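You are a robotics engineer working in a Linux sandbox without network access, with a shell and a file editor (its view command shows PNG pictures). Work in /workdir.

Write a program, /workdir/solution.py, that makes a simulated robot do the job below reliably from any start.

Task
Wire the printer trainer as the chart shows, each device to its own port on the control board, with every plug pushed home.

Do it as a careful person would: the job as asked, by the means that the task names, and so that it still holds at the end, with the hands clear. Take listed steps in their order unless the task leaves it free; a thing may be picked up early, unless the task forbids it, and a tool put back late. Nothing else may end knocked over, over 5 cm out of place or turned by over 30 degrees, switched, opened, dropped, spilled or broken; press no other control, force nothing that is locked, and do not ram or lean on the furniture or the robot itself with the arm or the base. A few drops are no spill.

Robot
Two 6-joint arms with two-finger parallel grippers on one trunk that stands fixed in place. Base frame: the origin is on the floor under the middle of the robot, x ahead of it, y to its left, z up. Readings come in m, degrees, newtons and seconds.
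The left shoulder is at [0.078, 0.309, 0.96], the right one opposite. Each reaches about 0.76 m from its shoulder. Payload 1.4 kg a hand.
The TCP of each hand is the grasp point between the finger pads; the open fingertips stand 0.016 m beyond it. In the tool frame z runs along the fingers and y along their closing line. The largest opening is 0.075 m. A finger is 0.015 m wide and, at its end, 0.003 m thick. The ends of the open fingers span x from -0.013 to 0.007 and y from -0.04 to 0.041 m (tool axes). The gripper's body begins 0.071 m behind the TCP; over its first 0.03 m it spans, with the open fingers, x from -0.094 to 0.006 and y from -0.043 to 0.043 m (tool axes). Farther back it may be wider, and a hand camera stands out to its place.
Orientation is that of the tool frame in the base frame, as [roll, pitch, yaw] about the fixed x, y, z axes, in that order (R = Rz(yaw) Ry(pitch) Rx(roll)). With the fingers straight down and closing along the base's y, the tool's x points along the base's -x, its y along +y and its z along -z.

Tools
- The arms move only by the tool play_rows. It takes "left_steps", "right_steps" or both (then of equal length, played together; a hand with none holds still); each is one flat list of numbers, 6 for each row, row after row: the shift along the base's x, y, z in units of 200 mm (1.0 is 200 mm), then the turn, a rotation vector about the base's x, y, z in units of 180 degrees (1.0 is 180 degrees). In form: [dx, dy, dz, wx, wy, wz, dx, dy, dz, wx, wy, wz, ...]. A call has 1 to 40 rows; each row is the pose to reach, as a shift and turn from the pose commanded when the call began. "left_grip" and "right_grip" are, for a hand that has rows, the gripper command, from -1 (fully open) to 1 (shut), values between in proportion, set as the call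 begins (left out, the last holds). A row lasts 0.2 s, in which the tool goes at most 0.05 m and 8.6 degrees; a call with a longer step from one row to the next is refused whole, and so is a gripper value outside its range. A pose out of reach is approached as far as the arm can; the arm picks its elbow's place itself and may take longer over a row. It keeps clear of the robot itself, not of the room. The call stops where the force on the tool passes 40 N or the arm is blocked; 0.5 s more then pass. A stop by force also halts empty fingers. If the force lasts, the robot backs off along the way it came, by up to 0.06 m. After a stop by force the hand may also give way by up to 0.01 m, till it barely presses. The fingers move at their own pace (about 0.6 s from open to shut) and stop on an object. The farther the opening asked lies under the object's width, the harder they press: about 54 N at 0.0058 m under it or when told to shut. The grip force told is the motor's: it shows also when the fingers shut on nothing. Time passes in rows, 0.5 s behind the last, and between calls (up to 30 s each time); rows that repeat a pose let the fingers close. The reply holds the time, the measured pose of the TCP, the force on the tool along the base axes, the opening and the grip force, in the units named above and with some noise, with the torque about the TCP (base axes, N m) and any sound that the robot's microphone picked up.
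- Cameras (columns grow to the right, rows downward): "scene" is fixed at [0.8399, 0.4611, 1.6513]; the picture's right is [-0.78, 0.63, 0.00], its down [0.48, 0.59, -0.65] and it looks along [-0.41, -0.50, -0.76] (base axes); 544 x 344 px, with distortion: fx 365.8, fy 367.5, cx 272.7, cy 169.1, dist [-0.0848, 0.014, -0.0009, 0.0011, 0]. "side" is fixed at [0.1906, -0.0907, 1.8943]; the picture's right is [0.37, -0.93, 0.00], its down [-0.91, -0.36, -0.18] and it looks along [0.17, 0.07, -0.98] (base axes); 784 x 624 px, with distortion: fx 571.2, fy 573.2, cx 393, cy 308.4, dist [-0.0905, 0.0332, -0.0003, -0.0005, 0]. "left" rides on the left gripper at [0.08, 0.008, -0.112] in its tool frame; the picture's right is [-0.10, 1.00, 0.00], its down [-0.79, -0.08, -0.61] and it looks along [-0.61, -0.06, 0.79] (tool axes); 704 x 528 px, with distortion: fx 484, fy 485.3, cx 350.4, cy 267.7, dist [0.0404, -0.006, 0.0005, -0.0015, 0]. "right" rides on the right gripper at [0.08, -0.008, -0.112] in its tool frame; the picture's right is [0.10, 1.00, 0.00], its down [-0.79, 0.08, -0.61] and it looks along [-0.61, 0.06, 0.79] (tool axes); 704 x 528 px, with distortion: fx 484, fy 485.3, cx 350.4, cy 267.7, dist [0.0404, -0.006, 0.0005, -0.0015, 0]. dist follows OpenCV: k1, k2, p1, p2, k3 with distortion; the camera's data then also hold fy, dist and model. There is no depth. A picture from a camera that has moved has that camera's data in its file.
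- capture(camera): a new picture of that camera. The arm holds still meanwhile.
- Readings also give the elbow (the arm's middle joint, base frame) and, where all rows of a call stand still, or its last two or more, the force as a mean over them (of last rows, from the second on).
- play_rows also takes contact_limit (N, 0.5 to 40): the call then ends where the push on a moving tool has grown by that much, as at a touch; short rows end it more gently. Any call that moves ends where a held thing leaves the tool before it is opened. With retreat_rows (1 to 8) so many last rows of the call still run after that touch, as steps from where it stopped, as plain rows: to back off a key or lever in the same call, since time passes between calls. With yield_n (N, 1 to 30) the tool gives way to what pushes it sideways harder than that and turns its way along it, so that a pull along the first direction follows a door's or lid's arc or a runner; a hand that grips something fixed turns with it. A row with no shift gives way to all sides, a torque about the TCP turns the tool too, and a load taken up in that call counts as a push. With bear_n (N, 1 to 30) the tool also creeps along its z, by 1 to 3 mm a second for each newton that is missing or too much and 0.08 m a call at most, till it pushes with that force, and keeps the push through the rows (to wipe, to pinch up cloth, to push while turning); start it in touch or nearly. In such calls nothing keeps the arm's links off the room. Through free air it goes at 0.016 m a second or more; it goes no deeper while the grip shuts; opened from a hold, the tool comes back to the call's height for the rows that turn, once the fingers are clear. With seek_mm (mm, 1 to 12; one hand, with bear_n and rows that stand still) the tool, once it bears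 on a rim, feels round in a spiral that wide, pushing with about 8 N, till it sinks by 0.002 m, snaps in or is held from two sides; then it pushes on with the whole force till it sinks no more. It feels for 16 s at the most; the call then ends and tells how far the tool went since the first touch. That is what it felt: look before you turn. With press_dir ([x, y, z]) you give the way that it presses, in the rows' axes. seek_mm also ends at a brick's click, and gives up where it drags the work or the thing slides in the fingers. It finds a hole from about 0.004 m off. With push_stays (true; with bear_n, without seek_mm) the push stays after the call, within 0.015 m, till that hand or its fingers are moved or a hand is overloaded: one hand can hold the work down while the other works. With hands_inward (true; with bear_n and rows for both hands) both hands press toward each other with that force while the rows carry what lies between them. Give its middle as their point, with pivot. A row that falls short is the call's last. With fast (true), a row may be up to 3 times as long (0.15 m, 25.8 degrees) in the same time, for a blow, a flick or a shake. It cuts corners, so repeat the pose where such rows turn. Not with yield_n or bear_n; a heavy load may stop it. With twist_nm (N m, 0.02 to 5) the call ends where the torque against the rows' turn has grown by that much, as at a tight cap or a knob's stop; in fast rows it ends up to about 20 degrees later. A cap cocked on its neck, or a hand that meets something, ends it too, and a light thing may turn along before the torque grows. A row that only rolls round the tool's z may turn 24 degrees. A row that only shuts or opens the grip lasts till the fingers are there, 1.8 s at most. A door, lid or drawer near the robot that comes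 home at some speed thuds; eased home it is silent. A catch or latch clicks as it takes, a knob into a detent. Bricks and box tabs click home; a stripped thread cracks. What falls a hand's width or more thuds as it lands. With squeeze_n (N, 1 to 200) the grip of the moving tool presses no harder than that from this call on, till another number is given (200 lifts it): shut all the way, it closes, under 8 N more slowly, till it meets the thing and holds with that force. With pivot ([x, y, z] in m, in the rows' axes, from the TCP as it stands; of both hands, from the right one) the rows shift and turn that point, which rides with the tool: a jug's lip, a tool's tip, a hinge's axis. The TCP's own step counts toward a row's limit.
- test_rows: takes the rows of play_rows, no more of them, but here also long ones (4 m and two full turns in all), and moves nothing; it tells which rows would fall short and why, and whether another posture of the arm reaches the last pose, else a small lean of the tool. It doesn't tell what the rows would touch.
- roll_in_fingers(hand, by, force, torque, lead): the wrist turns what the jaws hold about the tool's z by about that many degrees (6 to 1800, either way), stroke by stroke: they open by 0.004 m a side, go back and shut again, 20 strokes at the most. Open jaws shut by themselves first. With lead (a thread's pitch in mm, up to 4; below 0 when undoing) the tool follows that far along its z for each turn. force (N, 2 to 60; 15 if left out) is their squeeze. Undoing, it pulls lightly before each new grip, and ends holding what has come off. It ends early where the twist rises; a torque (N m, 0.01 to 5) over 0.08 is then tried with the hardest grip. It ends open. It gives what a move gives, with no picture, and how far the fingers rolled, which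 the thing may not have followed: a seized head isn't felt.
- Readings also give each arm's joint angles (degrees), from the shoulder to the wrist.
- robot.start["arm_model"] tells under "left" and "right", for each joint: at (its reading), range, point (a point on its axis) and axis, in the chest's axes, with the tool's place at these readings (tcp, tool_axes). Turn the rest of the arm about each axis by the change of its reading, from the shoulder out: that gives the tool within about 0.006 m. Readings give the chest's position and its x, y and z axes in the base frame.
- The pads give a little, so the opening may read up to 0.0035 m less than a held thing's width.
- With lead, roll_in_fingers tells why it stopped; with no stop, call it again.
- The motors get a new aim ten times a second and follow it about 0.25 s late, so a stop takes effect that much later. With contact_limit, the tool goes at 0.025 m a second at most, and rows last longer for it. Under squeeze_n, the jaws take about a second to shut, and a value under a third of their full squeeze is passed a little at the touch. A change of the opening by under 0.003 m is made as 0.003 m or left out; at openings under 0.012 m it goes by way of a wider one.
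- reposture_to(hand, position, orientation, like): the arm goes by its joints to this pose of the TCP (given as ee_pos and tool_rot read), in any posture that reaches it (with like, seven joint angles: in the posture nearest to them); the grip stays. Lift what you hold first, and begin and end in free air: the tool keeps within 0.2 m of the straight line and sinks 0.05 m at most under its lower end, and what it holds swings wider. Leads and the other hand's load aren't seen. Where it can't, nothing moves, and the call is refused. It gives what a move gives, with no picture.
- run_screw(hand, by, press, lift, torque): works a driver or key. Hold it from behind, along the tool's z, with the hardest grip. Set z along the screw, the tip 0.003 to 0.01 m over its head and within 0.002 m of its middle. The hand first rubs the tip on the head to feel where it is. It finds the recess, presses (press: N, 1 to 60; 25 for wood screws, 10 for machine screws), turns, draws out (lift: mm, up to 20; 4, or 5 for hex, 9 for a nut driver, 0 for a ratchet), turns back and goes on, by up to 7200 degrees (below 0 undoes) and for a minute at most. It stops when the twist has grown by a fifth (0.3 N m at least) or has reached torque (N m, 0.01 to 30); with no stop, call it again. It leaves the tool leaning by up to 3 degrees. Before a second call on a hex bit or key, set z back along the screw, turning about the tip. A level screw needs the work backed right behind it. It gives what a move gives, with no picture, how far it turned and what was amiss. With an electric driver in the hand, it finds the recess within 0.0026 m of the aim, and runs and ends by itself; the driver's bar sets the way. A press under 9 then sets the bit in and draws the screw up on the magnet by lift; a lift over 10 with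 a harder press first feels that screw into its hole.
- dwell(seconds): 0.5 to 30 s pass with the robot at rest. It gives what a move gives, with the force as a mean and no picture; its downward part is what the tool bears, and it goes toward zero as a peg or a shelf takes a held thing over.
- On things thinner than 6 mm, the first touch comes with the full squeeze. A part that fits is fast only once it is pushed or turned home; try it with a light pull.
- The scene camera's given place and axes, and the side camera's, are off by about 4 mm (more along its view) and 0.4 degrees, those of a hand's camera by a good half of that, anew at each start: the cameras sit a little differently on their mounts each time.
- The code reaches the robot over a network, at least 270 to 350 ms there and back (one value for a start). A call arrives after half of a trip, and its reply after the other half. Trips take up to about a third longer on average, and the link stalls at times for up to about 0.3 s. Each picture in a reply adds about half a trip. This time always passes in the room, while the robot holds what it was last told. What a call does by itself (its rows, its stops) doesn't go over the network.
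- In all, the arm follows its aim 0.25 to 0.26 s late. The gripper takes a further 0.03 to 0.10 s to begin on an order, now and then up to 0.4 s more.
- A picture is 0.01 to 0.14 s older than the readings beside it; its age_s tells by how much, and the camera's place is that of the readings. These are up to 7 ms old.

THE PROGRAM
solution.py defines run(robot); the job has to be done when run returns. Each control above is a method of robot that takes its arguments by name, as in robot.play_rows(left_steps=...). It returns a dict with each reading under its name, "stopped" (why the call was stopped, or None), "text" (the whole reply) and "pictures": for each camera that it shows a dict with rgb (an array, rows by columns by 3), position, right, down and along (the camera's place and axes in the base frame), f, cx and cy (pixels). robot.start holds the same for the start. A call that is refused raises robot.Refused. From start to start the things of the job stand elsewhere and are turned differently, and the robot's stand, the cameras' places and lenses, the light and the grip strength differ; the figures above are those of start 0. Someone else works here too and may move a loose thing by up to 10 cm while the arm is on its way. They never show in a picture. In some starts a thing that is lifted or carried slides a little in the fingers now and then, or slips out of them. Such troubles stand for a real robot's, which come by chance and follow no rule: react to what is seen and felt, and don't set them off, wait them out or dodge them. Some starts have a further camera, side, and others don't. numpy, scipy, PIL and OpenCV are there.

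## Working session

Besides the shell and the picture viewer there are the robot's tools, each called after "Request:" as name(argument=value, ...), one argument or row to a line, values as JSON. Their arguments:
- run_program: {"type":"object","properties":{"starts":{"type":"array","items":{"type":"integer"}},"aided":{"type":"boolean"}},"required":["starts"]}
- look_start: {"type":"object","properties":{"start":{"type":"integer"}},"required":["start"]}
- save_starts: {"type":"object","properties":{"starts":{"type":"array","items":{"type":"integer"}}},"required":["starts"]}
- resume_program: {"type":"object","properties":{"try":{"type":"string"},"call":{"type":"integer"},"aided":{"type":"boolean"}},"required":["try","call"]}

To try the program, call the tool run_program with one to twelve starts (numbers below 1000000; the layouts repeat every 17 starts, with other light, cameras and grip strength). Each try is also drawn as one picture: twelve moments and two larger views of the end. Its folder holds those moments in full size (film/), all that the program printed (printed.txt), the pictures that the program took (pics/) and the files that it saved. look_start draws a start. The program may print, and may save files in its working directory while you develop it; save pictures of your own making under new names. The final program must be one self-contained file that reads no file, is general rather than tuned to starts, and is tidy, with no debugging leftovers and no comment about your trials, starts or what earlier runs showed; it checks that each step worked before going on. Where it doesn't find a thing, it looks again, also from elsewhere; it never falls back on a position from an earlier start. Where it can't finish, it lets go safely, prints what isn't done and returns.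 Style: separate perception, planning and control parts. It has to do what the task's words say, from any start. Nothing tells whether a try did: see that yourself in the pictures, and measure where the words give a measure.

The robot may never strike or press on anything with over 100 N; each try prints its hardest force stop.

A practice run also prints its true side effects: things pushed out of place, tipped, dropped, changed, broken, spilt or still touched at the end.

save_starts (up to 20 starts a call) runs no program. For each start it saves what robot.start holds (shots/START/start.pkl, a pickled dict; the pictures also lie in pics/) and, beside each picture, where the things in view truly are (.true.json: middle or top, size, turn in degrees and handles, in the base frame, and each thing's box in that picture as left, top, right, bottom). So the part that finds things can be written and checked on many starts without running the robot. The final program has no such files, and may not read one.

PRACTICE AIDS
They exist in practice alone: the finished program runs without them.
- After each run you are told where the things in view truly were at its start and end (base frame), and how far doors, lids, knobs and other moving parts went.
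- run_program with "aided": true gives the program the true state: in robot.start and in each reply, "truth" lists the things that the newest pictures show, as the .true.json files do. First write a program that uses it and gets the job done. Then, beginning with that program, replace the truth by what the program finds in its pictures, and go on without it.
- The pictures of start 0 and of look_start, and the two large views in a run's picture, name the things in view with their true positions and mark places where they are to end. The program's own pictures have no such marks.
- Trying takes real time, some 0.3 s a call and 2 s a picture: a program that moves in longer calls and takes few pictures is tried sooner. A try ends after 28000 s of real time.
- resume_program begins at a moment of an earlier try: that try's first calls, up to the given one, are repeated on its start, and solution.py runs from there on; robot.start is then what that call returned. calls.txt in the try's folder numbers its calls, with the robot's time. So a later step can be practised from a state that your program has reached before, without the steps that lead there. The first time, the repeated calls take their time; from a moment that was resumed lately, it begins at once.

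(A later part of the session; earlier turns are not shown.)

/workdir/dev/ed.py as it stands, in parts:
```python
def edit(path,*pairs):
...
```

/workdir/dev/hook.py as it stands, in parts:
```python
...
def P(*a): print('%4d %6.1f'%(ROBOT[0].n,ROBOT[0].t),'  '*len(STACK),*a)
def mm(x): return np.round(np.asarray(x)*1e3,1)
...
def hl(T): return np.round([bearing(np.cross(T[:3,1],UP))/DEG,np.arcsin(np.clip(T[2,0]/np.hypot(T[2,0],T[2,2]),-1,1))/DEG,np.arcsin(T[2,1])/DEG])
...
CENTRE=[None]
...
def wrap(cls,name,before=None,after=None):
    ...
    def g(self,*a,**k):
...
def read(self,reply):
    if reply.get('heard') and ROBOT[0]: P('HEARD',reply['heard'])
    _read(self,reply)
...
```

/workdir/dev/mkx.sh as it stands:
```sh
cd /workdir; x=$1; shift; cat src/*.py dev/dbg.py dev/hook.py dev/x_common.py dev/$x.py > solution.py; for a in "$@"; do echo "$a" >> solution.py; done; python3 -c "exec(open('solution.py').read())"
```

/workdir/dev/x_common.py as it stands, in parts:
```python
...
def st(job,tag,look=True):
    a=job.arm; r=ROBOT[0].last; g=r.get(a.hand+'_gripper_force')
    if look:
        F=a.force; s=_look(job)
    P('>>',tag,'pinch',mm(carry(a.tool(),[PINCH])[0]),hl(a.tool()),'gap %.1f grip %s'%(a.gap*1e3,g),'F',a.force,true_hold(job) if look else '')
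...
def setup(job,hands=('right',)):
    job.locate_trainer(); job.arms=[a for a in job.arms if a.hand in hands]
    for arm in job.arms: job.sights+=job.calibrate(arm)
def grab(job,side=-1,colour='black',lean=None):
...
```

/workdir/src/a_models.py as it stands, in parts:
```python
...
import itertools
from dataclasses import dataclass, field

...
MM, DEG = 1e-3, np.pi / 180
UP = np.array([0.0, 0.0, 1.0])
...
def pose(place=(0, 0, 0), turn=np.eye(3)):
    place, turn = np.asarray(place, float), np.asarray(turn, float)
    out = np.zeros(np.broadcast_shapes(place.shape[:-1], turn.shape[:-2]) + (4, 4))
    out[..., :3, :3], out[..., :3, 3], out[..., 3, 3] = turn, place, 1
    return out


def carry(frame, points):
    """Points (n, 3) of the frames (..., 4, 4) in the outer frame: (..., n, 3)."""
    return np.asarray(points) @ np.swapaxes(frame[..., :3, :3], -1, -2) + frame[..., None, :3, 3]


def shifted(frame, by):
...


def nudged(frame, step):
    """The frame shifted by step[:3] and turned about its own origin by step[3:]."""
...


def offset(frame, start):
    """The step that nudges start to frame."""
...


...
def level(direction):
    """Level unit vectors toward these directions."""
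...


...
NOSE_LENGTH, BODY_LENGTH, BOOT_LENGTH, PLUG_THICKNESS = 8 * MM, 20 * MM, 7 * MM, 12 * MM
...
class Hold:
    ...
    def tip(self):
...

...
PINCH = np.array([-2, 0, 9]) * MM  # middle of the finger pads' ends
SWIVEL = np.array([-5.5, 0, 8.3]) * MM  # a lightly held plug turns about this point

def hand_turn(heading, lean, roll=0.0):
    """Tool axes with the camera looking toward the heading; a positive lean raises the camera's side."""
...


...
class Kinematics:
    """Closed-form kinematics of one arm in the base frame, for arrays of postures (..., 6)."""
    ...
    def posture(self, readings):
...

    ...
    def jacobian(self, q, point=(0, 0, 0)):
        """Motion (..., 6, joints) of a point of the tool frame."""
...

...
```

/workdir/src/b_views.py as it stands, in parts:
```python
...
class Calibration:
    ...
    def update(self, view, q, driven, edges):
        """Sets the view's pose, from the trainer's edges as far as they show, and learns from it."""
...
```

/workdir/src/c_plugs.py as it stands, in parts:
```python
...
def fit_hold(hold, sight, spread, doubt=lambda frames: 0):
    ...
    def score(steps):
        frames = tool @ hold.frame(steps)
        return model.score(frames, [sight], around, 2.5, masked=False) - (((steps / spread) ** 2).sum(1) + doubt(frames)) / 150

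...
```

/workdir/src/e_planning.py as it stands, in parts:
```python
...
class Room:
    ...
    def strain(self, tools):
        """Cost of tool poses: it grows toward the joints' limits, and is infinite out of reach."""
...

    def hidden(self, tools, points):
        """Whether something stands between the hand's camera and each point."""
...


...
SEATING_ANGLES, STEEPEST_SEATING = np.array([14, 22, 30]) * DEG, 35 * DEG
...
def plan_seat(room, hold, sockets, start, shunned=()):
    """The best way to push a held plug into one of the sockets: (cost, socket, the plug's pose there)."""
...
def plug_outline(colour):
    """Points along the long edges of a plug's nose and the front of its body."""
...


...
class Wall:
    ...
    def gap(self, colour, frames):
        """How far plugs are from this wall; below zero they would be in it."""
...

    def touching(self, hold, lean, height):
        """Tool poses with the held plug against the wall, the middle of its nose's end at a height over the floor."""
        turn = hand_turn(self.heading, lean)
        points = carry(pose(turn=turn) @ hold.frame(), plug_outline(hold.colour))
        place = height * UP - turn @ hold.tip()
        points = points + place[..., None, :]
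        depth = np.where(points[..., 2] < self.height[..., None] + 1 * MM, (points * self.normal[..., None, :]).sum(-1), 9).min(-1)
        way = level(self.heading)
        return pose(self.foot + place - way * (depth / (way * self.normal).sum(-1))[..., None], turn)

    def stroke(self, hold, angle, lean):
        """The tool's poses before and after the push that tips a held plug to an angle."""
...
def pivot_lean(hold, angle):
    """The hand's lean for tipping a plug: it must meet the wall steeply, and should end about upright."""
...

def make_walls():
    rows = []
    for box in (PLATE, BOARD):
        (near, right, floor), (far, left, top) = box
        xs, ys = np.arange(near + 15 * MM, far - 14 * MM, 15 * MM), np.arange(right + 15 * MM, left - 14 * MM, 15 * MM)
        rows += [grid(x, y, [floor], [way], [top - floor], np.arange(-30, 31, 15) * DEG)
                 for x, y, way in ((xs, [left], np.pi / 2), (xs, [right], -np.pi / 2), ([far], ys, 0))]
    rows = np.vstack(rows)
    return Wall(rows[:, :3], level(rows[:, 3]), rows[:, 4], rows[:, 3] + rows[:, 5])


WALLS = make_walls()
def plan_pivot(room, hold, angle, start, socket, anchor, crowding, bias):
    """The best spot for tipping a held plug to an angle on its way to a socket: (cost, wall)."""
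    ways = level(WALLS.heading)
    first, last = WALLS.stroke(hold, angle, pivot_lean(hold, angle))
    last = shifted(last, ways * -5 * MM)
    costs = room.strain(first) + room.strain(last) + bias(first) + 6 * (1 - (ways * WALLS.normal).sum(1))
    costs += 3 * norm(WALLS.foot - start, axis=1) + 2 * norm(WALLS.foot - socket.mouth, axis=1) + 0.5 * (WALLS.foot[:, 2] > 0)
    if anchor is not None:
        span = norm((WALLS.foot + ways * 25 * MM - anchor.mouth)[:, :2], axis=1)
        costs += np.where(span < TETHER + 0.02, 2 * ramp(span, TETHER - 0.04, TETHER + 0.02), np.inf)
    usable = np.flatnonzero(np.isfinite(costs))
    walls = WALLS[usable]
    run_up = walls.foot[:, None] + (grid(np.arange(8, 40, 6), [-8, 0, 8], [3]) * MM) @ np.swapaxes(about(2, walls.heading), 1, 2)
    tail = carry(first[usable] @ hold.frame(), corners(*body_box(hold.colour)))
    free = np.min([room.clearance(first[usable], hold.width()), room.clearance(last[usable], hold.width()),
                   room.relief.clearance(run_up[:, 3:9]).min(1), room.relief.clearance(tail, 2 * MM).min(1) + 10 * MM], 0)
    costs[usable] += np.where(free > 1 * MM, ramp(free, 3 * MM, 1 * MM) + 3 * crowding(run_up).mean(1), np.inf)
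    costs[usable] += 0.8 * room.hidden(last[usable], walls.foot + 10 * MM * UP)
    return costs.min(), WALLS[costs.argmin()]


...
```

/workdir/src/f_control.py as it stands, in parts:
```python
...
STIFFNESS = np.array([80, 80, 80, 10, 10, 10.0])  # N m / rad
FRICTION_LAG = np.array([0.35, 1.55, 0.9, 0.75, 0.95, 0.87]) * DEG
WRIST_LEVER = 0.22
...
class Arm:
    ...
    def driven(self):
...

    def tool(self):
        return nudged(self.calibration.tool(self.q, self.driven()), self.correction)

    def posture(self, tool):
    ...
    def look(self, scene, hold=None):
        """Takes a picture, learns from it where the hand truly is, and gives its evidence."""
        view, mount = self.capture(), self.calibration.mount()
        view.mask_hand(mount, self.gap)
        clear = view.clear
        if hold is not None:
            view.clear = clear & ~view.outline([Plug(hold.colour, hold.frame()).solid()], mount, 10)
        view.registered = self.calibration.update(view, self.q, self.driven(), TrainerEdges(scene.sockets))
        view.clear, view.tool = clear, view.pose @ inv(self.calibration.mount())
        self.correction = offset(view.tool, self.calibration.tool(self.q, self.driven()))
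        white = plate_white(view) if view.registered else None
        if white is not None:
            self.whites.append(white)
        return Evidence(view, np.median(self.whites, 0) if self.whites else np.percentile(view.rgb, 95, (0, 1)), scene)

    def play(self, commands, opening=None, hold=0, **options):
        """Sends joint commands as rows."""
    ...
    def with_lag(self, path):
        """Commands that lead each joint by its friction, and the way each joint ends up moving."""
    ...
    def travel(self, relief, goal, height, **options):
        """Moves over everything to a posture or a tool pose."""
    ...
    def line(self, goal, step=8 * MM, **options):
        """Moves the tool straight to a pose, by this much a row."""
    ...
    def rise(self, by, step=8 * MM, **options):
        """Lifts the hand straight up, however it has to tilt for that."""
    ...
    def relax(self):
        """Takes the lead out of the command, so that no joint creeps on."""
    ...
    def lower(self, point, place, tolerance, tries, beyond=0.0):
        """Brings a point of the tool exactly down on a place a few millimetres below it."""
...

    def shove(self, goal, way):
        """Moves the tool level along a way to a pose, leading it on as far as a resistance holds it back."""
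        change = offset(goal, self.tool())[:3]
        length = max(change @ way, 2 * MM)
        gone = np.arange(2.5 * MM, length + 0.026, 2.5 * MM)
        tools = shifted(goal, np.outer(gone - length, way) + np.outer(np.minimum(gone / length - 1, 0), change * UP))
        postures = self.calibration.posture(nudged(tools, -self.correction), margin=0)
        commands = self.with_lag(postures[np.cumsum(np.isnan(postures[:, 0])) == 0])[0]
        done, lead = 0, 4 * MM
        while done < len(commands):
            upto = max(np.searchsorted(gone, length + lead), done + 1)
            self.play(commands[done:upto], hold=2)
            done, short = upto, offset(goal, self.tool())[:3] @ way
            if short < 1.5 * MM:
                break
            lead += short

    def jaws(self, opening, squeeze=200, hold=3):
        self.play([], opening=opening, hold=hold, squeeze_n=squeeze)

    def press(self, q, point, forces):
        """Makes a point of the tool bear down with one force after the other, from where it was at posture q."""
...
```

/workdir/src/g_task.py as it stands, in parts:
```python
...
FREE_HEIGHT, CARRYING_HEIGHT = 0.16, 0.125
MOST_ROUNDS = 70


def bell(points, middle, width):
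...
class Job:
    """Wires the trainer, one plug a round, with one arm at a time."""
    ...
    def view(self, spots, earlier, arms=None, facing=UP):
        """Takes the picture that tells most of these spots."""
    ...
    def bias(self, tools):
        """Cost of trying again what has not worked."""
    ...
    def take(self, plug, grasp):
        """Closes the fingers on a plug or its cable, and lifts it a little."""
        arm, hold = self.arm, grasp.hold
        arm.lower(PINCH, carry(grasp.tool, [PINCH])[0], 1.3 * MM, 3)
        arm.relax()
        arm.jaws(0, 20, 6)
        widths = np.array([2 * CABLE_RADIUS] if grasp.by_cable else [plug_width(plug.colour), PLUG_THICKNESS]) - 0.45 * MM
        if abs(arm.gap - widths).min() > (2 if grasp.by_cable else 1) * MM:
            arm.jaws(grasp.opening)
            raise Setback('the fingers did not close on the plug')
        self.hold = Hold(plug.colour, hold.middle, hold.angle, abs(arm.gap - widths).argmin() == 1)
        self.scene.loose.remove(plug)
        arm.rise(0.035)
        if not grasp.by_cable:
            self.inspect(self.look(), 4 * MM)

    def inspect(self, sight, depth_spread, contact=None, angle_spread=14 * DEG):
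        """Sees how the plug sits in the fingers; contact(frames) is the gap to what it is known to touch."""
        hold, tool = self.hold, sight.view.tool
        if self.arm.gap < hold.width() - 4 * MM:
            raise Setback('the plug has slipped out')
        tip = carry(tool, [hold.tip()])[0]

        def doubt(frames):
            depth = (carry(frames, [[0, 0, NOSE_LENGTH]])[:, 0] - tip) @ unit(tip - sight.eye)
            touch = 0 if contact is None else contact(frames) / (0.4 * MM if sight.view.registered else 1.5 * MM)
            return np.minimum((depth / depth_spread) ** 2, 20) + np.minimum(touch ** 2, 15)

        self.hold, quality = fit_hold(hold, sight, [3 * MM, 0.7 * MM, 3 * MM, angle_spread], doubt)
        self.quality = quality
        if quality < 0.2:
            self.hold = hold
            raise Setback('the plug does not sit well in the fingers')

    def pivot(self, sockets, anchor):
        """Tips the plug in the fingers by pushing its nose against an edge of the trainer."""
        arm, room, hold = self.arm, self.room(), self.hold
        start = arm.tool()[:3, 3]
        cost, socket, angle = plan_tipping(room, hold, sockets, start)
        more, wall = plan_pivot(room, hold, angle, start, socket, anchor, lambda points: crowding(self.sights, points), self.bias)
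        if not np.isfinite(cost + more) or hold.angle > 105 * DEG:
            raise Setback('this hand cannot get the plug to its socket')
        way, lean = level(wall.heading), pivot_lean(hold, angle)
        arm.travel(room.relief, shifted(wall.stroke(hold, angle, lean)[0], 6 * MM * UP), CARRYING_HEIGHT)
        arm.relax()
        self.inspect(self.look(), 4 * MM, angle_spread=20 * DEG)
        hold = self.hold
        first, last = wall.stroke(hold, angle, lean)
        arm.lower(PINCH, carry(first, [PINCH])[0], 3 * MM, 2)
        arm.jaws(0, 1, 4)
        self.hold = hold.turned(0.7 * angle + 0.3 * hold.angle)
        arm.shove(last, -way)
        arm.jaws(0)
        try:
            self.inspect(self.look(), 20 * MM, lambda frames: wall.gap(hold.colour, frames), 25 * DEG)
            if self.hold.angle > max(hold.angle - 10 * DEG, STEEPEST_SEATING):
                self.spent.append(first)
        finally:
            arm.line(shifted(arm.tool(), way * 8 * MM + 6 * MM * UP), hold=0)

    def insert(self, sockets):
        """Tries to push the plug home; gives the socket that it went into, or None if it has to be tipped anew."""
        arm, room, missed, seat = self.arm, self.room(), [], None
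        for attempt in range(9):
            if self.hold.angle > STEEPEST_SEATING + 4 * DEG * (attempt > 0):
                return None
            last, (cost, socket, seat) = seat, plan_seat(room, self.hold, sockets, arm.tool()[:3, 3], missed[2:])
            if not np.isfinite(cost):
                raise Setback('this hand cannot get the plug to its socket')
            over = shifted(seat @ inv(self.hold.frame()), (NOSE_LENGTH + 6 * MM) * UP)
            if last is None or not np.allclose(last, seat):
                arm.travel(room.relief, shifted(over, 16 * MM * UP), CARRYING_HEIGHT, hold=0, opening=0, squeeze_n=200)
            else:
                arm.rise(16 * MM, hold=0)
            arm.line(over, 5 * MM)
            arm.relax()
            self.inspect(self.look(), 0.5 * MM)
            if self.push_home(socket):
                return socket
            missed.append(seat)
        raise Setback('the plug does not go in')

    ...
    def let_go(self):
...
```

```bash
cd /workdir; cat dev/dbg.py dev/hook.py dev/lg.sh dev/rl.py dev/ed.py dev/t21.py; cat dev/e7.py | head -80
```

```text
import sys,pickle,time
np.set_printoptions(precision=2,suppress=True,linewidth=200)
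class Count:
    def __init__(s,robot,n=0): s._r=robot; s.n=n; s.start=robot.start; s.Refused=robot.Refused; s.t=0; s.truth=None
    def __getattr__(s,k):
        if k.startswith('__'): raise AttributeError(k)
        f=getattr(s._r,k)
        def g(**kw):
            r=f(**kw); s.n+=1; s.t=r.get('time_s',s.t); s.truth=r.get('truth',s.truth); s.last=r
            if r.get('stopped') or any('out of reach' in x for x in r): print('   >>',r.get('stopped'),[v for x,v in r.items() if 'out of reach' in x])
            return r
        return g
def slim(v):
    d={k:x for k,x in v.__dict__.items() if k!='maps'}; d['rgb']=cv2.imencode('.png',v.rgb)[1]; d['clear']=cv2.imencode('.png',v.clear.astype(np.uint8))[1]; return d
def fat(d):
    v=View.__new__(View); v.__dict__.update(d); v.rgb=cv2.imdecode(d['rgb'],1); v.clear=cv2.imdecode(d['clear'],0)>0
    if 'distortion' in d:
        src=cv2.initUndistortRectifyMap(v.lens,v.distortion,None,v.lens,v.rgb.shape[1::-1],cv2.CV_32FC1)
        v.rgb=cv2.remap(v.rgb,*src,cv2.INTER_CUBIC,borderMode=cv2.BORDER_REPLICATE); v.clear=cv2.remap(v.clear.astype(np.uint8),*src,cv2.INTER_NEAREST,borderMode=cv2.BORDER_REPLICATE)>0; del v.distortion
    return v


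import traceback
LOG=[]; ROBOT=[None]; STACK=[]
def P(*a): print('%4d %6.1f'%(ROBOT[0].n,ROBOT[0].t),'  '*len(STACK),*a)
def mm(x): return np.round(np.asarray(x)*1e3,1)
def ang(F):
    z=F[:3,2]; d=np.arctan2(z[1],z[0]); dip=np.arcsin(np.clip(-z[2],-1,1)); M=plug_turn(d,dip).T@F[:3,:3]; return np.round(np.r_[d,dip,(np.arctan2(M[1,0],M[0,0])+np.pi/4)%np.pi-np.pi/4]/DEG)
def hl(T): return np.round([bearing(np.cross(T[:3,1],UP))/DEG,np.arcsin(np.clip(T[2,0]/np.hypot(T[2,0],T[2,2]),-1,1))/DEG,np.arcsin(T[2,1])/DEG])
def truth_near(job,p):
    T=ROBOT[0].truth
    if not T: return ''
    if CENTRE[0] is None:
        B=job.arms[0].calibration.place(); CENTRE[0]=np.array([round((B[0,3]-.01)/.05)*.05+.01,round((B[1,3]-.01)/.05)*.05+.01,.74])
    c=[(np.array(t['centre'])-CENTRE[0],t) for t in T if 'plug' in t['name']]
    if not c: return ''
    c,t=min(c,key=lambda c:norm(c[0]-p)); return '[err %s yaw %s tilt %s]'%(mm(p-c),t['yaw'],t['tilt']) if norm(p-c)<.025 else '[no truth]'
CENTRE=[None]
def sp(job,p): return '%s %s %s q%.2f/%s %s %s'%(p.colour,mm(p.middle()).round(),ang(p.frame),p.quality,getattr(p,'views',''),truth_near(job,p.middle()),np.round(getattr(p,'why',[]),3) if hasattr(p,'why') else '')
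def sh(h): return 'hold %s %.1f%s'%(mm(h.middle),h.angle/DEG,' side'*bool(h.sideways)) if h else 'none'
def wrap(cls,name,before=None,after=None):
    f=getattr(cls,name)
    def g(self,*a,**k):
        if before: P(name,before(self,*a,**k))
        STACK.append(name); t=time.process_time()
        try: r=f(self,*a,**k)
        except Setback as e: STACK.pop(); P('!!',name,e) if not hasattr(e,'told') else None; e.told=1; raise
        STACK.pop()
        if after:
            o=after(self,r,*a,**k)
            if o is not None: P(name,'->',o)
        return r
    setattr(cls,name,g)
def logged(job,s):
    v=s.view; a=job.arm
    LOG.append(dict(n=ROBOT[0].n,hand=a.hand,pose=v.pose,tool=v.tool,registered=v.registered,gap=a.gap,white=s.white,mount=a.calibration.mount(),filled=[k.filled for k in job.scene.sockets],chart=job.scene.chart,stack=list(STACK),truth=ROBOT[0].truth,
        hold=job.hold and (job.hold.colour,job.hold.middle,job.hold.angle,job.hold.sideways),state=a.calibration.state,trainer=a.calibration.trainer,q=a.q,loose=[(p.colour,p.frame) for p in job.scene.loose],before=[(p.colour,p.frame) for p in job.before]))
    return '%s %s %s %s share %.2f step %s'%(a.hand,mm(v.tool[:3,3]).round(),hl(v.tool),'' if v.registered else 'UNREG',getattr(v,'share',0),mm(norm(v.step[:3])))
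wrap(Job,'look',None,logged)
wrap(Job,'round',lambda j,s,a:'======== %s anchor %s'%([k.name for k in s],a and a.name))
wrap(Job,'locate_chart',None,lambda j,r:None if j.scene.chart is None else (mm(j.scene.chart[:3,3]),round(bearing(j.scene.chart[:3,2])/DEG)))
wrap(Job,'check_sockets',lambda j,s:'',lambda j,r,s:' '.join('%s:%s%s'%(k.name,k.quality and round(k.quality,2),'*'*int(k.filled)) for k in j.scene.sockets))
wrap(Job,'note_plugs',None,lambda j,r,c,*a:''.join('\n'+' '*22+sp(j,p) for p in r) if r else None)
wrap(Job,'mates',None,lambda j,r,a,ps,*x:([np.round(p.why,3).tolist() for p in ps if hasattr(p,'why')],[ps.index(p) for p in r]))
wrap(Job,'choose_grasp',None,lambda j,r,*a:'%s %s cost %.1f %s %s open %.0f %s'%(r[0].hand,mm(r[1].middle()).round(),r[2].cost,hl(r[2].tool),sh(r[2].hold),r[2].opening*1e3,'CABLE'*r[2].by_cable))
wrap(Job,'take',lambda j,*a:'',lambda j,r,*a:'gap %.1f'%(j.arm.gap*1e3))
wrap(Job,"inspect",None,lambda j,r,s,*a,**k:'%s q%.2f tip %s gap %.1f %s'%(sh(j.hold),j.quality,mm(carry(s.view.tool,[j.hold.tip()])[0]),j.arm.gap*1e3,truth_near(j,carry(s.view.tool,[j.hold.middle])[0])))
wrap(Job,'refind',None,lambda j,r,*a:sp(j,r))
wrap(Job,'approach',None,lambda j,r,*a:'%s %s'%(hl(r[1].tool),sh(r[1].hold)))
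wrap(Arm,'restate',lambda a:(a.command-a.q)/DEG,lambda a,r:((a.command-a.q)/DEG,a.adrift))
wrap(Job,'pivot',lambda j,*a:'')
wrap(Job,'push_home',lambda j,s:s.name,lambda j,r,s:'SNAP' if r else 'MISS')
wrap(Job,'lay_down',lambda j,*a:'',lambda j,r,*a:sp(j,j.scene.loose[-1]))
wrap(Job,'park',None,None)
wrap(Arm,'lower',None,lambda a,r,pt,pl,*x:'off %s F %s'%(mm(carry(a.tool(),[pt])[0]-pl),a.force))
wrap(Arm,'press',None,lambda a,r,q,pt,F:'%d tip %s F %s'%(F[-1],mm(carry(a.tool(),[pt])[0]),a.force))
wrap(Arm,'shove',None,lambda a,r,g,w:'off %s F %s'%(mm(offset(a.tool(),g)[:3]),a.force))
wrap(Arm,'jaws',None,lambda a,r,*x:'gap %.1f'%(a.gap*1e3) if x[1:2]==(20,) else None)
wrap(Arm,'travel',None,lambda a,r,*x,**k:'lag %s F %s'%((a.command-a.q)/DEG,a.force) if abs((a.command-a.q)/FRICTION_LAG).max()>2.5 and k.get('hold',2) or norm(a.force)>12 else None)
_read=Arm.read
def read(self,reply):
    if reply.get('heard') and ROBOT[0]: P('HEARD',reply['heard'])
    _read(self,reply)
Arm.read=read
_realign=realign_plug
def realign_plug(p,s):
    r=_realign(p,s); P('realign',mm(r.middle()-p.middle()),'q%.2f'%r.quality) if r.quality<.5 or norm(r.middle()-p.middle())>.002 else None; return r
_run=run
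def run(robot):
    sys.stdout=open('out.txt','w',buffering=1); ROBOT[0]=Count(robot); t=time.process_time()
    try: _run(ROBOT[0])
    except Exception: print(traceback.format_exc())
    finally:
        pickle.dump(LOG,open('log.pkl','wb')); P('end, cpu %.0f'%(time.process_time()-t))
#!/bin/sh
# usage: lg.sh run_start from to [v]
f=runs/$(echo $1 | sed 's/_/_start/')/out.txt
python3 - "$f" "${2:-0}" "${3:-99999}" "${4:-}" <<'PY'
import sys,re
f,a,b,v=sys.argv[1],int(sys.argv[2]),int(sys.argv[3]),sys.argv[4]
n=0
for l in open(f):
    l=l.rstrip(); m=re.match(r' *(\d+) +([\d.]+) +(.*)',l)
    if m: n=int(m[1]); t=m[3]
    else: t=l.strip()
    if not a<=n<=b or not t: continue
    if 'v' not in v and (re.match(r'(look|note_plugs|travel|realign|approach|take *$|jaws|lay_down *$|pivot *$|HEARD|check_sockets *$|Trying|restate)',t) or (not m and re.match(r'(black|yellow|red|blue) ',t))): continue
    if 's' in v and re.match(r'(look|note_plugs|travel|realign|approach|take *$|jaws|lay_down *$|pivot *$|HEARD|check_sockets *$|Trying|restate|lower|press|shove|refind|inspect|mates|take)',t): continue
    t=re.sub(r'(\d)\.([ \]])',r'\1\2',t); t=re.sub(r' +',' ',t).replace('[ ','[').replace(' ]',']').replace(' ->','')
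    t=re.sub(r"round =+ \[(.{0,30}).*\] anchor",r'== \1 anchor',t); t=re.sub(r' yaw -?[\d.]+ tilt \d+','',t)
    print(n if m else '  ',t[:170])
PY
exec(open('/workdir/dev/load.py').read())
import json,os
from PIL import Image
class RunLog:
    def __init__(s,name):
        s.dir=glob.glob('/workdir/runs/'+name.replace('_','_start'))[0]; s.L=pickle.load(open(s.dir+'/log.pkl','rb')); s.start=int(name.split('_')[1])
        F=sorted([f for f in glob.glob(s.dir+'/pics/*.png') if f.endswith(('left.png','right.png')) and not os.path.basename(f).startswith('000')],key=lambda f:int(os.path.basename(f).split('_')[0]))
        s.idx={e['n']:i for i,e in enumerate(s.L)}
        caps=[int(l.split()[0]) for l in open(s.dir+'/calls.txt') if 'capture' in l]; s.F=dict(zip(caps[::-1],F[::-1]))
    def entry(s,n): return s.L[s.idx[n]]
    def scene(s,n):
        e=s.entry(n); sc=Scene(); sc.chart=e['chart']; sc.loose=[Plug(*p) for p in e['loose']]
        for k,f in zip(sc.sockets,e['filled']): k.filled=f
        return sc
    def view(s,n):
        e=s.entry(n); f=s.F[n]; d=json.load(open(f[:-3]+'json')); d['rgb']=np.array(Image.open(f).convert('RGB')); v=View(d); v.raw=v.pose
        v.pose,v.tool,v.white,v.registered=e['pose'],e['tool'],e['white'],e['registered']; v.mask_hand(e['mount'],e['gap']); return v
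    def sight(s,n): v=s.view(n); return Evidence(v,v.white,s.scene(n))
    def hold(s,n): h=s.entry(n)['hold']; return h and Hold(*h)
    def truth(s,n):
        B=np.r_[CENTRES[s.start%17],.74]; return [(t['name'],np.array(t['centre'])-B,t['yaw'],t['tilt']) for t in s.entry(n)['truth'] or [] if 'plug' in t['name']]
def picture(R,n,k=1,plugs=()):
    v=R.view(n); im=(255*np.clip(v.rgb/v.white*.8,0,1)**.75).astype(np.uint8)[:440].copy(); draw(v,plugs,im); im=cv2.resize(im,None,fx=k,fy=k,interpolation=cv2.INTER_AREA); cv2.putText(im,'%s:%d'%(R.start,n),(3,14),0,.5,(255,255,0),1); return im
if __name__=='__main__' and sys.argv[0].endswith('rl.py'):
    cols,k=int(sys.argv[1]),float(sys.argv[2]); ims=[]
    for a in sys.argv[3:]:
        if '_' in a: R=RunLog(a)
        else: ims.append(picture(R,int(a),k))
    sheet('/workdir/pics/m1.png',[ims[i:i+cols] for i in range(0,len(ims),cols)])
def edit(path,*pairs):
    path='/workdir/'+path; s=open(path).read()
    for a,b in zip(pairs[::2],pairs[1::2]):
        if isinstance(a,tuple):
            i=s.index(a[0]); j=s.index(a[1],i+1) if a[1] else len(s); s=s[:i]+b+s[j:]
        else:
            assert s.count(a)==1,(path,s.count(a),a); s=s.replace(a,b)
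    open(path,'w').write(s)
exec(open('/workdir/dev/rl.py').read())
def true_frame(R,n,guess=None):
    e=R.entry(n); T=e['tool']; p=carry(T,[PINCH])[0]; tr=R.truth(n)
    if not tr: return None
    name,c,yaw,tilt=min(tr,key=lambda t:norm(t[1]-p))
    if norm(c-p)>.025: return None
    h=level((yaw+90)*DEG)*np.sin(tilt*DEG); v=np.cos(tilt*DEG)*UP
    if h@T[:3,0]<0: h=-h
    th=[np.arctan2((T[:3,:3].T@k)[0],(T[:3,:3].T@k)[2]) for k in (h-v,-h-v)]
    return carry(inv(T),[c])[0],th
if __name__=='__main__':
    ims=[]
    for name,n,k in (('022_0',25,0),('022_0',32,0),('021_4',197,0),('021_4',202,1),('022_0',56,1),('022_4',33,0),('022_4',85,0),('022_4',158,0)):
        R=RunLog(name); v=R.view(n); loc,th=true_frame(R,n); H=Hold('black',loc,th[k]); F=v.tool@H.frame()
        c=v.project(plug_middle(F)[None])[0].astype(int); K=4; a=c-[45,60]
        im=cv2.resize((255*np.clip(v.rgb/v.white*1.0,0,1)**.5).astype(np.uint8)[a[1]:a[1]+120,a[0]:a[0]+90],None,fx=K,fy=K,interpolation=cv2.INTER_CUBIC)
        for box in (body_box('black'),nose_box('black')):
            for p in (v.project(carry(F,corners(*box)))-a+.5)*K-.5: cv2.circle(im,tuple(np.round(p).astype(int)),2,(255,0,0),-1)
        cv2.putText(im,'%s %d th%.0f'%(name,n,th[k]/DEG),(3,14),0,.5,(255,255,0),1); ims.append(im)
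    sheet('/workdir/pics/m1.png',[ims[:4],ims[4:]])
def run(robot):
    sys.stdout=open('out.txt','w',buffering=1); a=unmark(robot,'/workdir/runs/009_start0/wall.pkl')
    try:
        R=orient(-90,-35); W=np.array([-0.07,-0.2,0])
        a.jaws(0,hold=4,squeeze_n=1); a.look(); tplug(a)
        for dy,z in ((0.008,0.027),(0.014,0.027),(0.018,0.027),(0.022,0.027)):
            a.line(at(W+[0,dy,z],R),step=0.003); a.look(); tplug(a)
        a.line(at(W+[0,-0.008,0.03],R)); a.jaws(0,squeeze_n=200); a.line(at(W+[0,-0.01,0.06],R)); a.look(); c,yaw,tilt=tplug(a); mark(a,'turned')
        T=a.tool(); Pw=mk(c,rx(tilt if c[1]>(T@np.r_[GRIP,1])[1] else -tilt)); 
        Pw=Pw@mk([0,0,-0.0175],np.eye(3)); H=inv(T)@Pw
        S=np.array([PAR['xdev'],-110,PAR['zdev']])/1e3
        a.go(mk(S+[0,0,0.04],np.eye(3))@inv(H)); a.look(); tplug(a)
        T=mk(S+[0,0,0.004],np.eye(3))@inv(H); a.line(T,step=0.005); a.settle(T); a.look(); tplug(a); mark(a,'over')
        r=a.play([],hold=3,bear_n=15,seek_mm=4,press_dir=[0,0,-1]); print(r['text']); a.look(); tplug(a)
    finally:
        pickle.dump(a.log,open('log.pkl','wb'))
```

View /workdir/start0/pics/000_side.png

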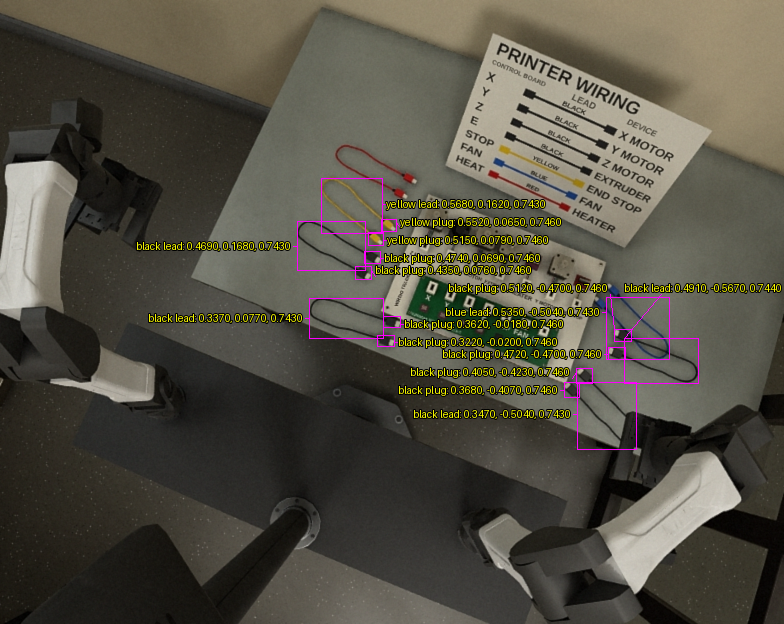

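```bash
cd /workdir; grep -h "end, cpu" runs/021_*/out.txt; grep -E ">>|look" runs/022_start0/out.txt | sed -n 12,40p | cut -c1-200; grep -h -B4 "SNAP" runs/021_*/out.txt | grep -E "lower|press|SNAP" | cut -c1-140 | head -40; python3 - <<'E'
exec(open('/workdir/dev/load.py').read())
import pickle
s=pickle.load(open('shots/0/start.pkl','rb'))
print(np.degrees(Kinematics(s,'right').limits))
E
```

```text
 451 1125.8  end, cpu 166
 470 1004.3  end, cpu 76
 316  842.1  end, cpu 167
 244  628.9  end, cpu 62
 275  713.7  end, cpu 111
 422  969.6  end, cpu 72
  31   66.3  >> over pinch [ -36.2 -216.9   31.9] [-90. -29.  -0.] gap 16.0 grip 52.8 F [-0.1 -1.   0.8] true [ 3.  -0.8 14.1] tilt 47 th [ 76. -18. 162.]
  32   66.3  look -> right [ -36. -211.   39.] [-90. -29.  -0.]  share 0.69 step 0.3
  35   71.6  >> low pinch [ -33.5 -218.1   26. ] [-90. -29.   0.] gap 16.0 grip 52.9 F [-4.1 -0.1  1.4] true [ 2.8  0.4 13.2] tilt 47 th [ 76. -18. 162.]
  37   73.9  >> loose pinch [ -33.9 -218.2   25. ] [-90. -29.   0.] gap 16.6 grip 5.7 F [-1.3  0.5  2.1] true [ 3.7  0.9 12.7] tilt 47 th [ 76. -18. 162.]
  39   76.8  >> stroke 6 pinch [ -34.1 -216.6   25.7] [-91. -30.   0.] gap 16.6 grip 4.9 F [ 0.  -0.7 -0.2] true [ 3.7  0.1 13.5] tilt 46 th [ 76. -16. 164.]
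  41   79.8  >> stroke 12 pinch [ -34.6 -216.1   26.9] [-91. -31.   0.] gap 16.6 grip 5.9 F [-1.6 -1.9 -0.7] true [ 3.4  0.5 13.9] tilt 45 th [ 76. -14. 166.]
  43   82.8  >> stroke 18 pinch [ -34.9 -215.3   28.2] [-91. -32.   0.] gap 16.6 grip 5.4 F [ 0.  -3.4 -0.7] true [ 3.8 -0.2 13.8] tilt 44 th [ 76. -12. 168.]
  45   85.4  >> stroke 24 pinch [ -35.1 -213.7   29.4] [-92. -33.   1.] gap 16.6 grip 5.0 F [-1.3 -3.3 -0.1] true [ 2.6  0.  14.8] tilt 40 th [ 73.  -7. 173.]
  47   88.1  >> stroke 30 pinch [ -35.3 -209.3   30.7] [-91. -34.   0.] gap 16.6 grip 4.5 F [-1.6 -3.9 -0.1] true [ 1.7  0.2 15.8] tilt 30 th [  64.    4. -176.]
  49   91.2  >> stroke 36 pinch [ -35.5 -204.3   31.3] [-92. -34.   1.] gap 17.0 grip 4.4 F [-1.6 -2.   0.9] true [-0.4  0.6 18. ] tilt 18 th [  52.   16. -164.]
  51   93.6  >> stroke 42 pinch [ -35.3 -195.    32.2] [-91. -34.   0.] gap 17.0 grip 4.3 F [-3.7 -2.   0.1] true [-3.2  0.4 19.7] tilt 1 th [  35.   33. -147.]
  53   95.9  >> shut pinch [ -35.3 -194.6   32.3] [-91. -34.   0.] gap 16.0 grip 53.8 F [-3.5 -3.3  0. ] true [-3.6  0.4 20. ] tilt 2 th [  36.   32. -148.]
  55   98.8  >> away pinch [ -37.3 -199.7   54.4] [-91. -34.   1.] gap 16.0 grip 53.6 F [-0.5  0.4 -4.2] true [-3.9  0.4 19.3] tilt 2 th [  36.   32. -148.]
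  56   98.8  look -> right [ -37. -193.   61.] [-91. -34.   1.]  share 0.78 step 0.3
  62  112.5  look -> right [  -1. -196.  137.] [-89.   8.  -1.]  share 0.94 step 1.0
  64  119.2  look -> right [-152. -200.  138.] [ 30. -12.   1.]  share 0.93 step 0.3
  67  130.2    look -> right [ -28. -240.   53.] [-82.  14.   0.]  share 0.89 step 0.4
  70  134.5    look -> right [ -29. -240.   26.] [-84.  14.   0.]  share 1.00 step 0.1
  76  146.1    look -> right [ -25. -241.   59.] [-84.  14.   1.]  share 1.00 step 0.6
  77  146.1  >> taken pinch [ -24.7 -241.    50.3] [-84.  14.   1.] gap 16.3 grip None F [ 0.5  0.2 -3.3] true [ 1.1  0.1 17.3] tilt 90 th [  76. -104.   76.]
  79  149.0  >> 54N pinch [ -24.4 -241.1   50.6] [-84.  14.   1.] gap 16.0 grip 53.3 F [ 3.2 -1.8 -1.9] true [ 1.2 -0.2 17.6] tilt 90 th [  76. -104.   76.]
  82  154.1  >> over pinch [ -29.8 -216.    30.7] [-90. -29.  -1.] gap 16.0 grip 53.6 F [1.7 0.3 0.5] true [ 1.8 -0.2 15.8] tilt 48 th [ 77. -19. 161.]
  83  154.1  look -> right [ -30. -210.   38.] [-90. -29.  -1.]  share 0.70 step 0.9
  86  159.8  >> low pinch [ -24.5 -217.3   25.5] [-90. -29.   1.] gap 16.0 grip 53.1 F [-1.6 -0.1  2.7] true [ 1.9  0.4 15.5] tilt 47 th [ 76. -18. 162.]
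  88  162.2  >> loose pinch [ -25.4 -217.3   23.6] [-90. -29.   0.] gap 17.0 grip 0.1 F [-3.1  0.8  1.9] true [ 2.4 -1.8 26.6] tilt 90 th [119. -61. 119.]
  90  164.5  >> stroke 6 pinch [ -26.3 -216.1   26.2] [-90. -30.  -0.] gap 17.0 grip 0.1 F [-5.8  0.  -0.3] true [ 3.  -0.6 29.4] tilt 90 th [120. -60. 120.]
  92  166.8  >> stroke 12 pinch [ -23.9 -209.3   27.3] [-90. -30.   0.] gap 17.0 grip 0.1 F [-3.6  0.   0. ] true [-2.4 -3.1 33.7] tilt 90 th [120. -60. 120.]
  94  169.2  >> stroke 18 pinch [ -23.4 -204.4   27.4] [-90. -30.   0.] gap 17.0 grip 0.0 F [-4.  -0.8 -1. ] true [-6.6 -3.6 36.3] tilt 90 th [120. -60. 120.]
  96  171.5  >> stroke 24 pinch [ -23.1 -197.1   27.6] [-90. -30.   0.] gap 17.0 grip 0.2 F [-3.1 -0.4 -0.1] true [-12.8  -4.   40.1] tilt 90 th [120. -60. 120.]
 163  364.1      lower -> off [ 1.3 -1.7  0.6] F [-4.1  3.9  1.7]
 164  367.2      press -> 28 tip [-58.8 123.8  20.9] F [-2.3  2.4 23.8]
 165  368.7    push_home -> SNAP
 259  701.1      lower -> off [ 1.8 -0.4 -0.4] F [-0.8  0.3  2.2]
 260  704.8      !! press the right arm was stopped
 261  705.9    push_home -> SNAP
 323  830.7      lower -> off [ 0.2  0.  -2. ] F [-2.8 -0.8  3.1]
 324  833.8      press -> 28 tip [-61.6  76.3  19.9] F [-0.3  1.7 22.6]
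 325  835.2    push_home -> SNAP
 390  968.4      lower -> off [ 0.1 -0.2  0.2] F [-5.3  1.4  3.6]
 391  972.0      !! press the right arm was stopped
 392  973.1    push_home -> SNAP
 446 1110.3      lower -> off [-0.2  1.  -1.1] F [-1.7 -0.9  2.7]
 447 1113.3      press -> 28 tip [-61.8  76.7  20.3] F [-0.5  0.7 22.3]
 448 1114.8    push_home -> SNAP
 163  379.1      lower -> off [-0.2 -0.3 -0.1] F [-1.4  0.   2.9]
 164  382.1      press -> 28 tip [-59.2 123.4  22.6] F [ 2.7 -0.9 23. ]
 165  383.3    push_home -> SNAP
 232  518.8      lower -> off [ 1.  -0.7 -6.6] F [-1.2  0.3 -0.6]
 233  521.8      press -> 28 tip [16.  59.8 11.3] F [-1.4  2.1 25.5]
 234  523.2    push_home -> SNAP
 170  388.6      lower -> off [0.1 0.3 0.6] F [-2.2 -0.1  2.8]
 171  391.6      press -> 28 tip [-62.5 116.8  20.9] F [ 2.6  1.8 21.8]
 172  393.1    push_home -> SNAP
 222  509.1      lower -> off [-1.2 -0.  -0.3] F [-2.9 -0.1  3.5]
 223  512.1      press -> 28 tip [  20.4 -107.1   18.1] F [-0.4 -0.8 23.9]
 224  513.4    push_home -> SNAP
 417  953.8      lower -> off [-0.1  1.   0.9] F [-0.9 -0.8  2.1]
 418  956.9      press -> 28 tip [ 18.9 164.3  17.1] F [ 1.5  1.1 22.7]
 419  958.1    push_home -> SNAP
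[[-148.  -88.    2.  -88.    2. -118.]
 [ 173.  118.  175.   88.  178.  118.]]
```

```bash
cd /workdir; cat > /tmp/e.py <<'E'
exec(open('/workdir/dev/ed.py').read())
edit('src/a_models.py',"SWIVEL = np.array([-5.5, 0, 8.3]) * MM","SWIVEL = np.array([-7, 0, 7.5]) * MM",
 "from dataclasses import dataclass, field","from dataclasses import dataclass")
edit('src/e_planning.py',
("    def touching(self, hold, lean, height):","def make_walls"),
'''    def cornered(self, hold, angle, lean):
        """Tool poses with the held plug, swivelled to an angle, touching both this wall and the floor."""
        turn = hand_turn(self.heading, lean)
        frame = pose(turn=turn) @ hold.frame(np.multiply.outer(angle - hold.angle, [0, 0, 0, 1]))
        points = carry(frame, plug_outline(hold.colour))
        place = -carry(frame, [[0, 0, NOSE_LENGTH]])[..., 0, :] * [1, 1, 0] - points[..., 2].min(-1)[..., None] * UP
        points = points + place[..., None, :]
        depth = np.where(points[..., 2] < self.height[..., None], (points * self.normal[..., None, :]).sum(-1), 9).min(-1)
        way = level(self.heading)
        return pose(self.foot + place - way * (depth / (way * self.normal).sum(-1))[..., None], turn)


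def tipping_stages(hold, angle):
    """The plug's angle and the hand's lean (rows) as a plug is first stood up and the hand then raised over it."""
    first, last = -np.clip(hold.angle - 42 * DEG, 0, 35 * DEG), 18 * DEG - angle
    first = min(first, last)
    return np.array([[hold.angle, first], [min(22 * DEG - first, hold.angle), first], [angle, last]])


''',
'''    first, last = WALLS.stroke(hold, angle, pivot_lean(hold, angle))
    last = shifted(last, ways * -5 * MM)
''','''    first, _, last = (WALLS.cornered(hold, *stage) for stage in tipping_stages(hold, angle))
    first, last = shifted(first, ways * 6 * MM + 2 * MM * UP), shifted(last, ways * -3 * MM + 1 * MM * UP)
''',
"costs = room.strain(first) + room.strain(last) + bias(first) + 6 * (1 - (ways * WALLS.normal).sum(1))",
"costs = room.strain(first) + room.strain(last) + bias(first) + 12 * (1 - (ways * WALLS.normal).sum(1))",
"costs += 3 * norm(WALLS.foot - start, axis=1) + 2 * norm(WALLS.foot - socket.mouth, axis=1) + 0.5 * (WALLS.foot[:, 2] > 0)",
"costs += 8 * norm(WALLS.foot - start, axis=1) + 2 * norm(WALLS.foot - socket.mouth, axis=1) + 0.5 * (WALLS.foot[:, 2] > 0)",
"    costs[usable] += 0.8 * room.hidden(last[usable], walls.foot + 10 * MM * UP)\n","")
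edit('src/f_control.py',
"FRICTION_LAG = ","GEAR_SAG = np.array([0.05, 0.05, 0.03, 0.45, 0.45, 0.45]) * DEG  # per N m; the readings do not show it\nFRICTION_LAG = ",
'''    def tool(self):
        return nudged(self.calibration.tool(self.q, self.driven()), self.correction)
''','''    def sagged(self):
        """The joints' readings less what the gears give under the hand's push."""
        lead = self.command - self.q
        return self.q - GEAR_SAG * STIFFNESS * (lead - np.clip(lead, *self.lag))

    def tool(self):
        return nudged(self.calibration.tool(self.sagged(), self.driven()), self.correction)
''',
"self.calibration.update(view, self.q, self.driven(),","self.calibration.update(view, self.sagged(), self.driven(),",
"offset(view.tool, self.calibration.tool(self.q, self.driven()))","offset(view.tool, self.calibration.tool(self.sagged(), self.driven()))",
("    def shove(self, goal, way):","    def jaws"),
'''    def leads(self, q, point, forces):
        """How far the command must lead postures for a point of the tool to push with these forces."""
        forces = np.asarray(forces) @ self.calibration.place()[:3, :3].T
        return (forces[..., None, :] @ self.kinematics.jacobian(q, point)[..., :3, :])[..., 0, :] * (1 / STIFFNESS + GEAR_SAG)

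    def shove(self, tools, point, forces):
        """Moves through tool poses while a point of the tool pushes with a force at each."""
        postures, sag = self.posture(tools), self.q - self.sagged()
        self.play(self.with_lag(postures + sag)[0] - sag + self.leads(postures, point, forces), hold=2)

''')
edit('src/g_task.py',
("        way, lean = level(wall.heading), pivot_lean(hold, angle)","    def insert(self"),
'''        way, stages = level(wall.heading), tipping_stages(hold, angle)
        before = shifted(wall.cornered(hold, *stages[0]), way * 6 * MM + 1.5 * MM * UP)
        arm.travel(room.relief, shifted(before, 7 * MM * UP), CARRYING_HEIGHT)
        arm.relax()
        self.inspect(self.look(), 2 * MM)
        hold, stages = self.hold, tipping_stages(self.hold, angle)
        arm.lower(PINCH, carry(wall.cornered(hold, *stages[0]), [PINCH])[0] + way * 4 * MM + 1.5 * MM * UP, 3 * MM, 2)
        arm.jaws(0, 1, 4)
        self.hold = hold.turned(angle)
        try:
            self.swivel(wall, hold, stages)
        finally:
            arm.jaws(0)
            touching = self.look().view
            arm.line(shifted(arm.tool(), way * 8 * MM + 18 * MM * UP))
        sight = self.look()
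        back = touching.tool @ inv(sight.view.tool)
        self.inspect(sight, 8 * MM, lambda frames: wall.gap(hold.colour, back @ frames), 15 * DEG)
        if self.hold.angle > max(hold.angle - 10 * DEG, STEEPEST_SEATING):
            self.spent.append(before)

    def swivel(self, wall, hold, stages):
        """Keeps the lightly held plug's nose pressed into the wall's corner while the hand swings round it."""
        arm, push, force = self.arm, -level(wall.heading), PIVOT_FORCE
        tools = wall.cornered(hold, *np.linspace(stages[0], stages[1], 6).T)
        arm.shove(np.r_[[tools[0]] * 4, tools], hold.tip(), np.outer(np.minimum(np.arange(10) / 4, 1), force * push))
        for turned in (False, True):
            if turned:
                tools = wall.cornered(hold, *np.linspace(stages[1], stages[2], 9)[1:].T)
                arm.shove(tools, self.hold.tip(), np.outer(np.linspace(force, force - 1, 8), push))
                force -= 1
            for _ in range(3):
                short = offset(tools[-1] @ pose(SWIVEL), arm.tool() @ pose(SWIVEL))[:3] @ push
                if short < 2 * MM or force > 7.5:
                    break
                force += 1
                arm.shove(tools[-1:], self.hold.tip(), [force * push])

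''',
"MOST_ROUNDS = 70\n","MOST_ROUNDS = 70\nPIVOT_FORCE = 5.0\n",
"angle_spread=14 * DEG):","angle_spread=3 * DEG):",
"return np.minimum((depth / depth_spread) ** 2, 20) + np.minimum(touch ** 2, 15)","return (depth / depth_spread) ** 2 + np.minimum(touch ** 2, 15)",
"        arm.rise(0.035)\n","        arm.rise(0.035, opening=0, squeeze_n=200)\n",
"self.inspect(self.look(), 4 * MM)\n","self.inspect(self.look(), 2 * MM, angle_spread=4 * DEG)\n")
edit('src/c_plugs.py',"doubt(frames)) / 150","doubt(frames)) / 80")
edit('dev/hook.py',"wrap(Arm,'shove',None,lambda a,r,g,w:'off %s F %s'%(mm(offset(a.tool(),g)[:3]),a.force))",
"wrap(Arm,'shove',None,lambda a,r,g,p,F:'%.1f off %s %s F %s'%(norm(F[-1]),mm(offset(a.tool()@pose(SWIVEL),g[-1]@pose(SWIVEL))[:3]),hl(a.tool()),a.force))")
E
python3 /tmp/e.py
cat > dev/x2.py <<'E'
def tipst(job,tag,socket):
    a=job.arm; job.look(); T=a.tool(); tip=carry(T,[job.hold.tip()])[0]-socket.mouth
    c=[(np.array(t['centre'])-CENTRE[0]-socket.mouth,t) for t in ROBOT[0].truth if 'plug' in t['name']]
    c,t=min(c,key=lambda c:norm(c[0]))
    P('>>',tag,'tip',mm(tip),'true centre',mm(c),'tilt',t['tilt'],'yaw',t['yaw'],'F',a.force)
def work(job):
    setup(job); arm=job.arms[0]
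    sockets=grab(job); st(job,'taken')
    job.pivot(sockets,None); st(job,'pivoted')
    if job.hold.angle>38*DEG: job.pivot(sockets,None); st(job,'pivoted')
    room=job.room(); cost,socket,seat=plan_seat(room,job.hold,sockets,arm.tool()[:3,3])
    over=shifted(seat@inv(job.hold.frame()),(NOSE_LENGTH+6*MM)*UP)
    arm.travel(room.relief,shifted(over,16*MM*UP),CARRYING_HEIGHT,hold=0)
    for dy,how in ((0,'press'),(2.5,'seek'),(-2.5,'seek'),(2.5,'sweep'),(-2.5,'sweep')):
      try:
        arm.line(shifted(over,[0,dy*MM,0]),5*MM); arm.relax(); job.inspect(job.look(),.5*MM); tip=job.hold.tip()
        arm.lower(tip,socket.mouth+[0,dy*MM,0],.4*MM,5,.4*DEG); q=arm.q; tipst(job,'%s %.1f low'%(how,dy),socket)
        if how=='press':
            for F in (3,6,9,12): arm.press(q,tip,[F,F]); tipst(job,'press %d'%F,socket)
        if how=='seek':
            t=ROBOT[0].t; r=job.robot.play_rows(right_steps=[0.]*18,bear_n=10,seek_mm=4,press_dir=[0,0,-1]); arm.read(r); arm.command=arm.q.copy(); arm.adrift=True
            P({k:v for k,v in r.items() if not k.startswith(('left','right','chest','pict','text','truth'))}); tipst(job,'sought',socket)
        if how=='sweep':
            base=arm.command.copy()
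            for Fy in (0,1,1.6,2.2,2.8,3.4):
                arm.play([base+arm.leads(q,tip,[0,-np.sign(dy)*Fy,-3])]*2,hold=1); tipst(job,'sweep %.1f'%Fy,socket)
        if 'snap' in arm.heard: break
        arm.command=arm.command if arm.adrift else arm.command; arm.play(arm.q); arm.rise(25*MM)
      except Setback: arm.rise(25*MM)
    job.let_go()
Job.work=work
E
sh dev/mkx.sh x2
```

```text
(no output)
```

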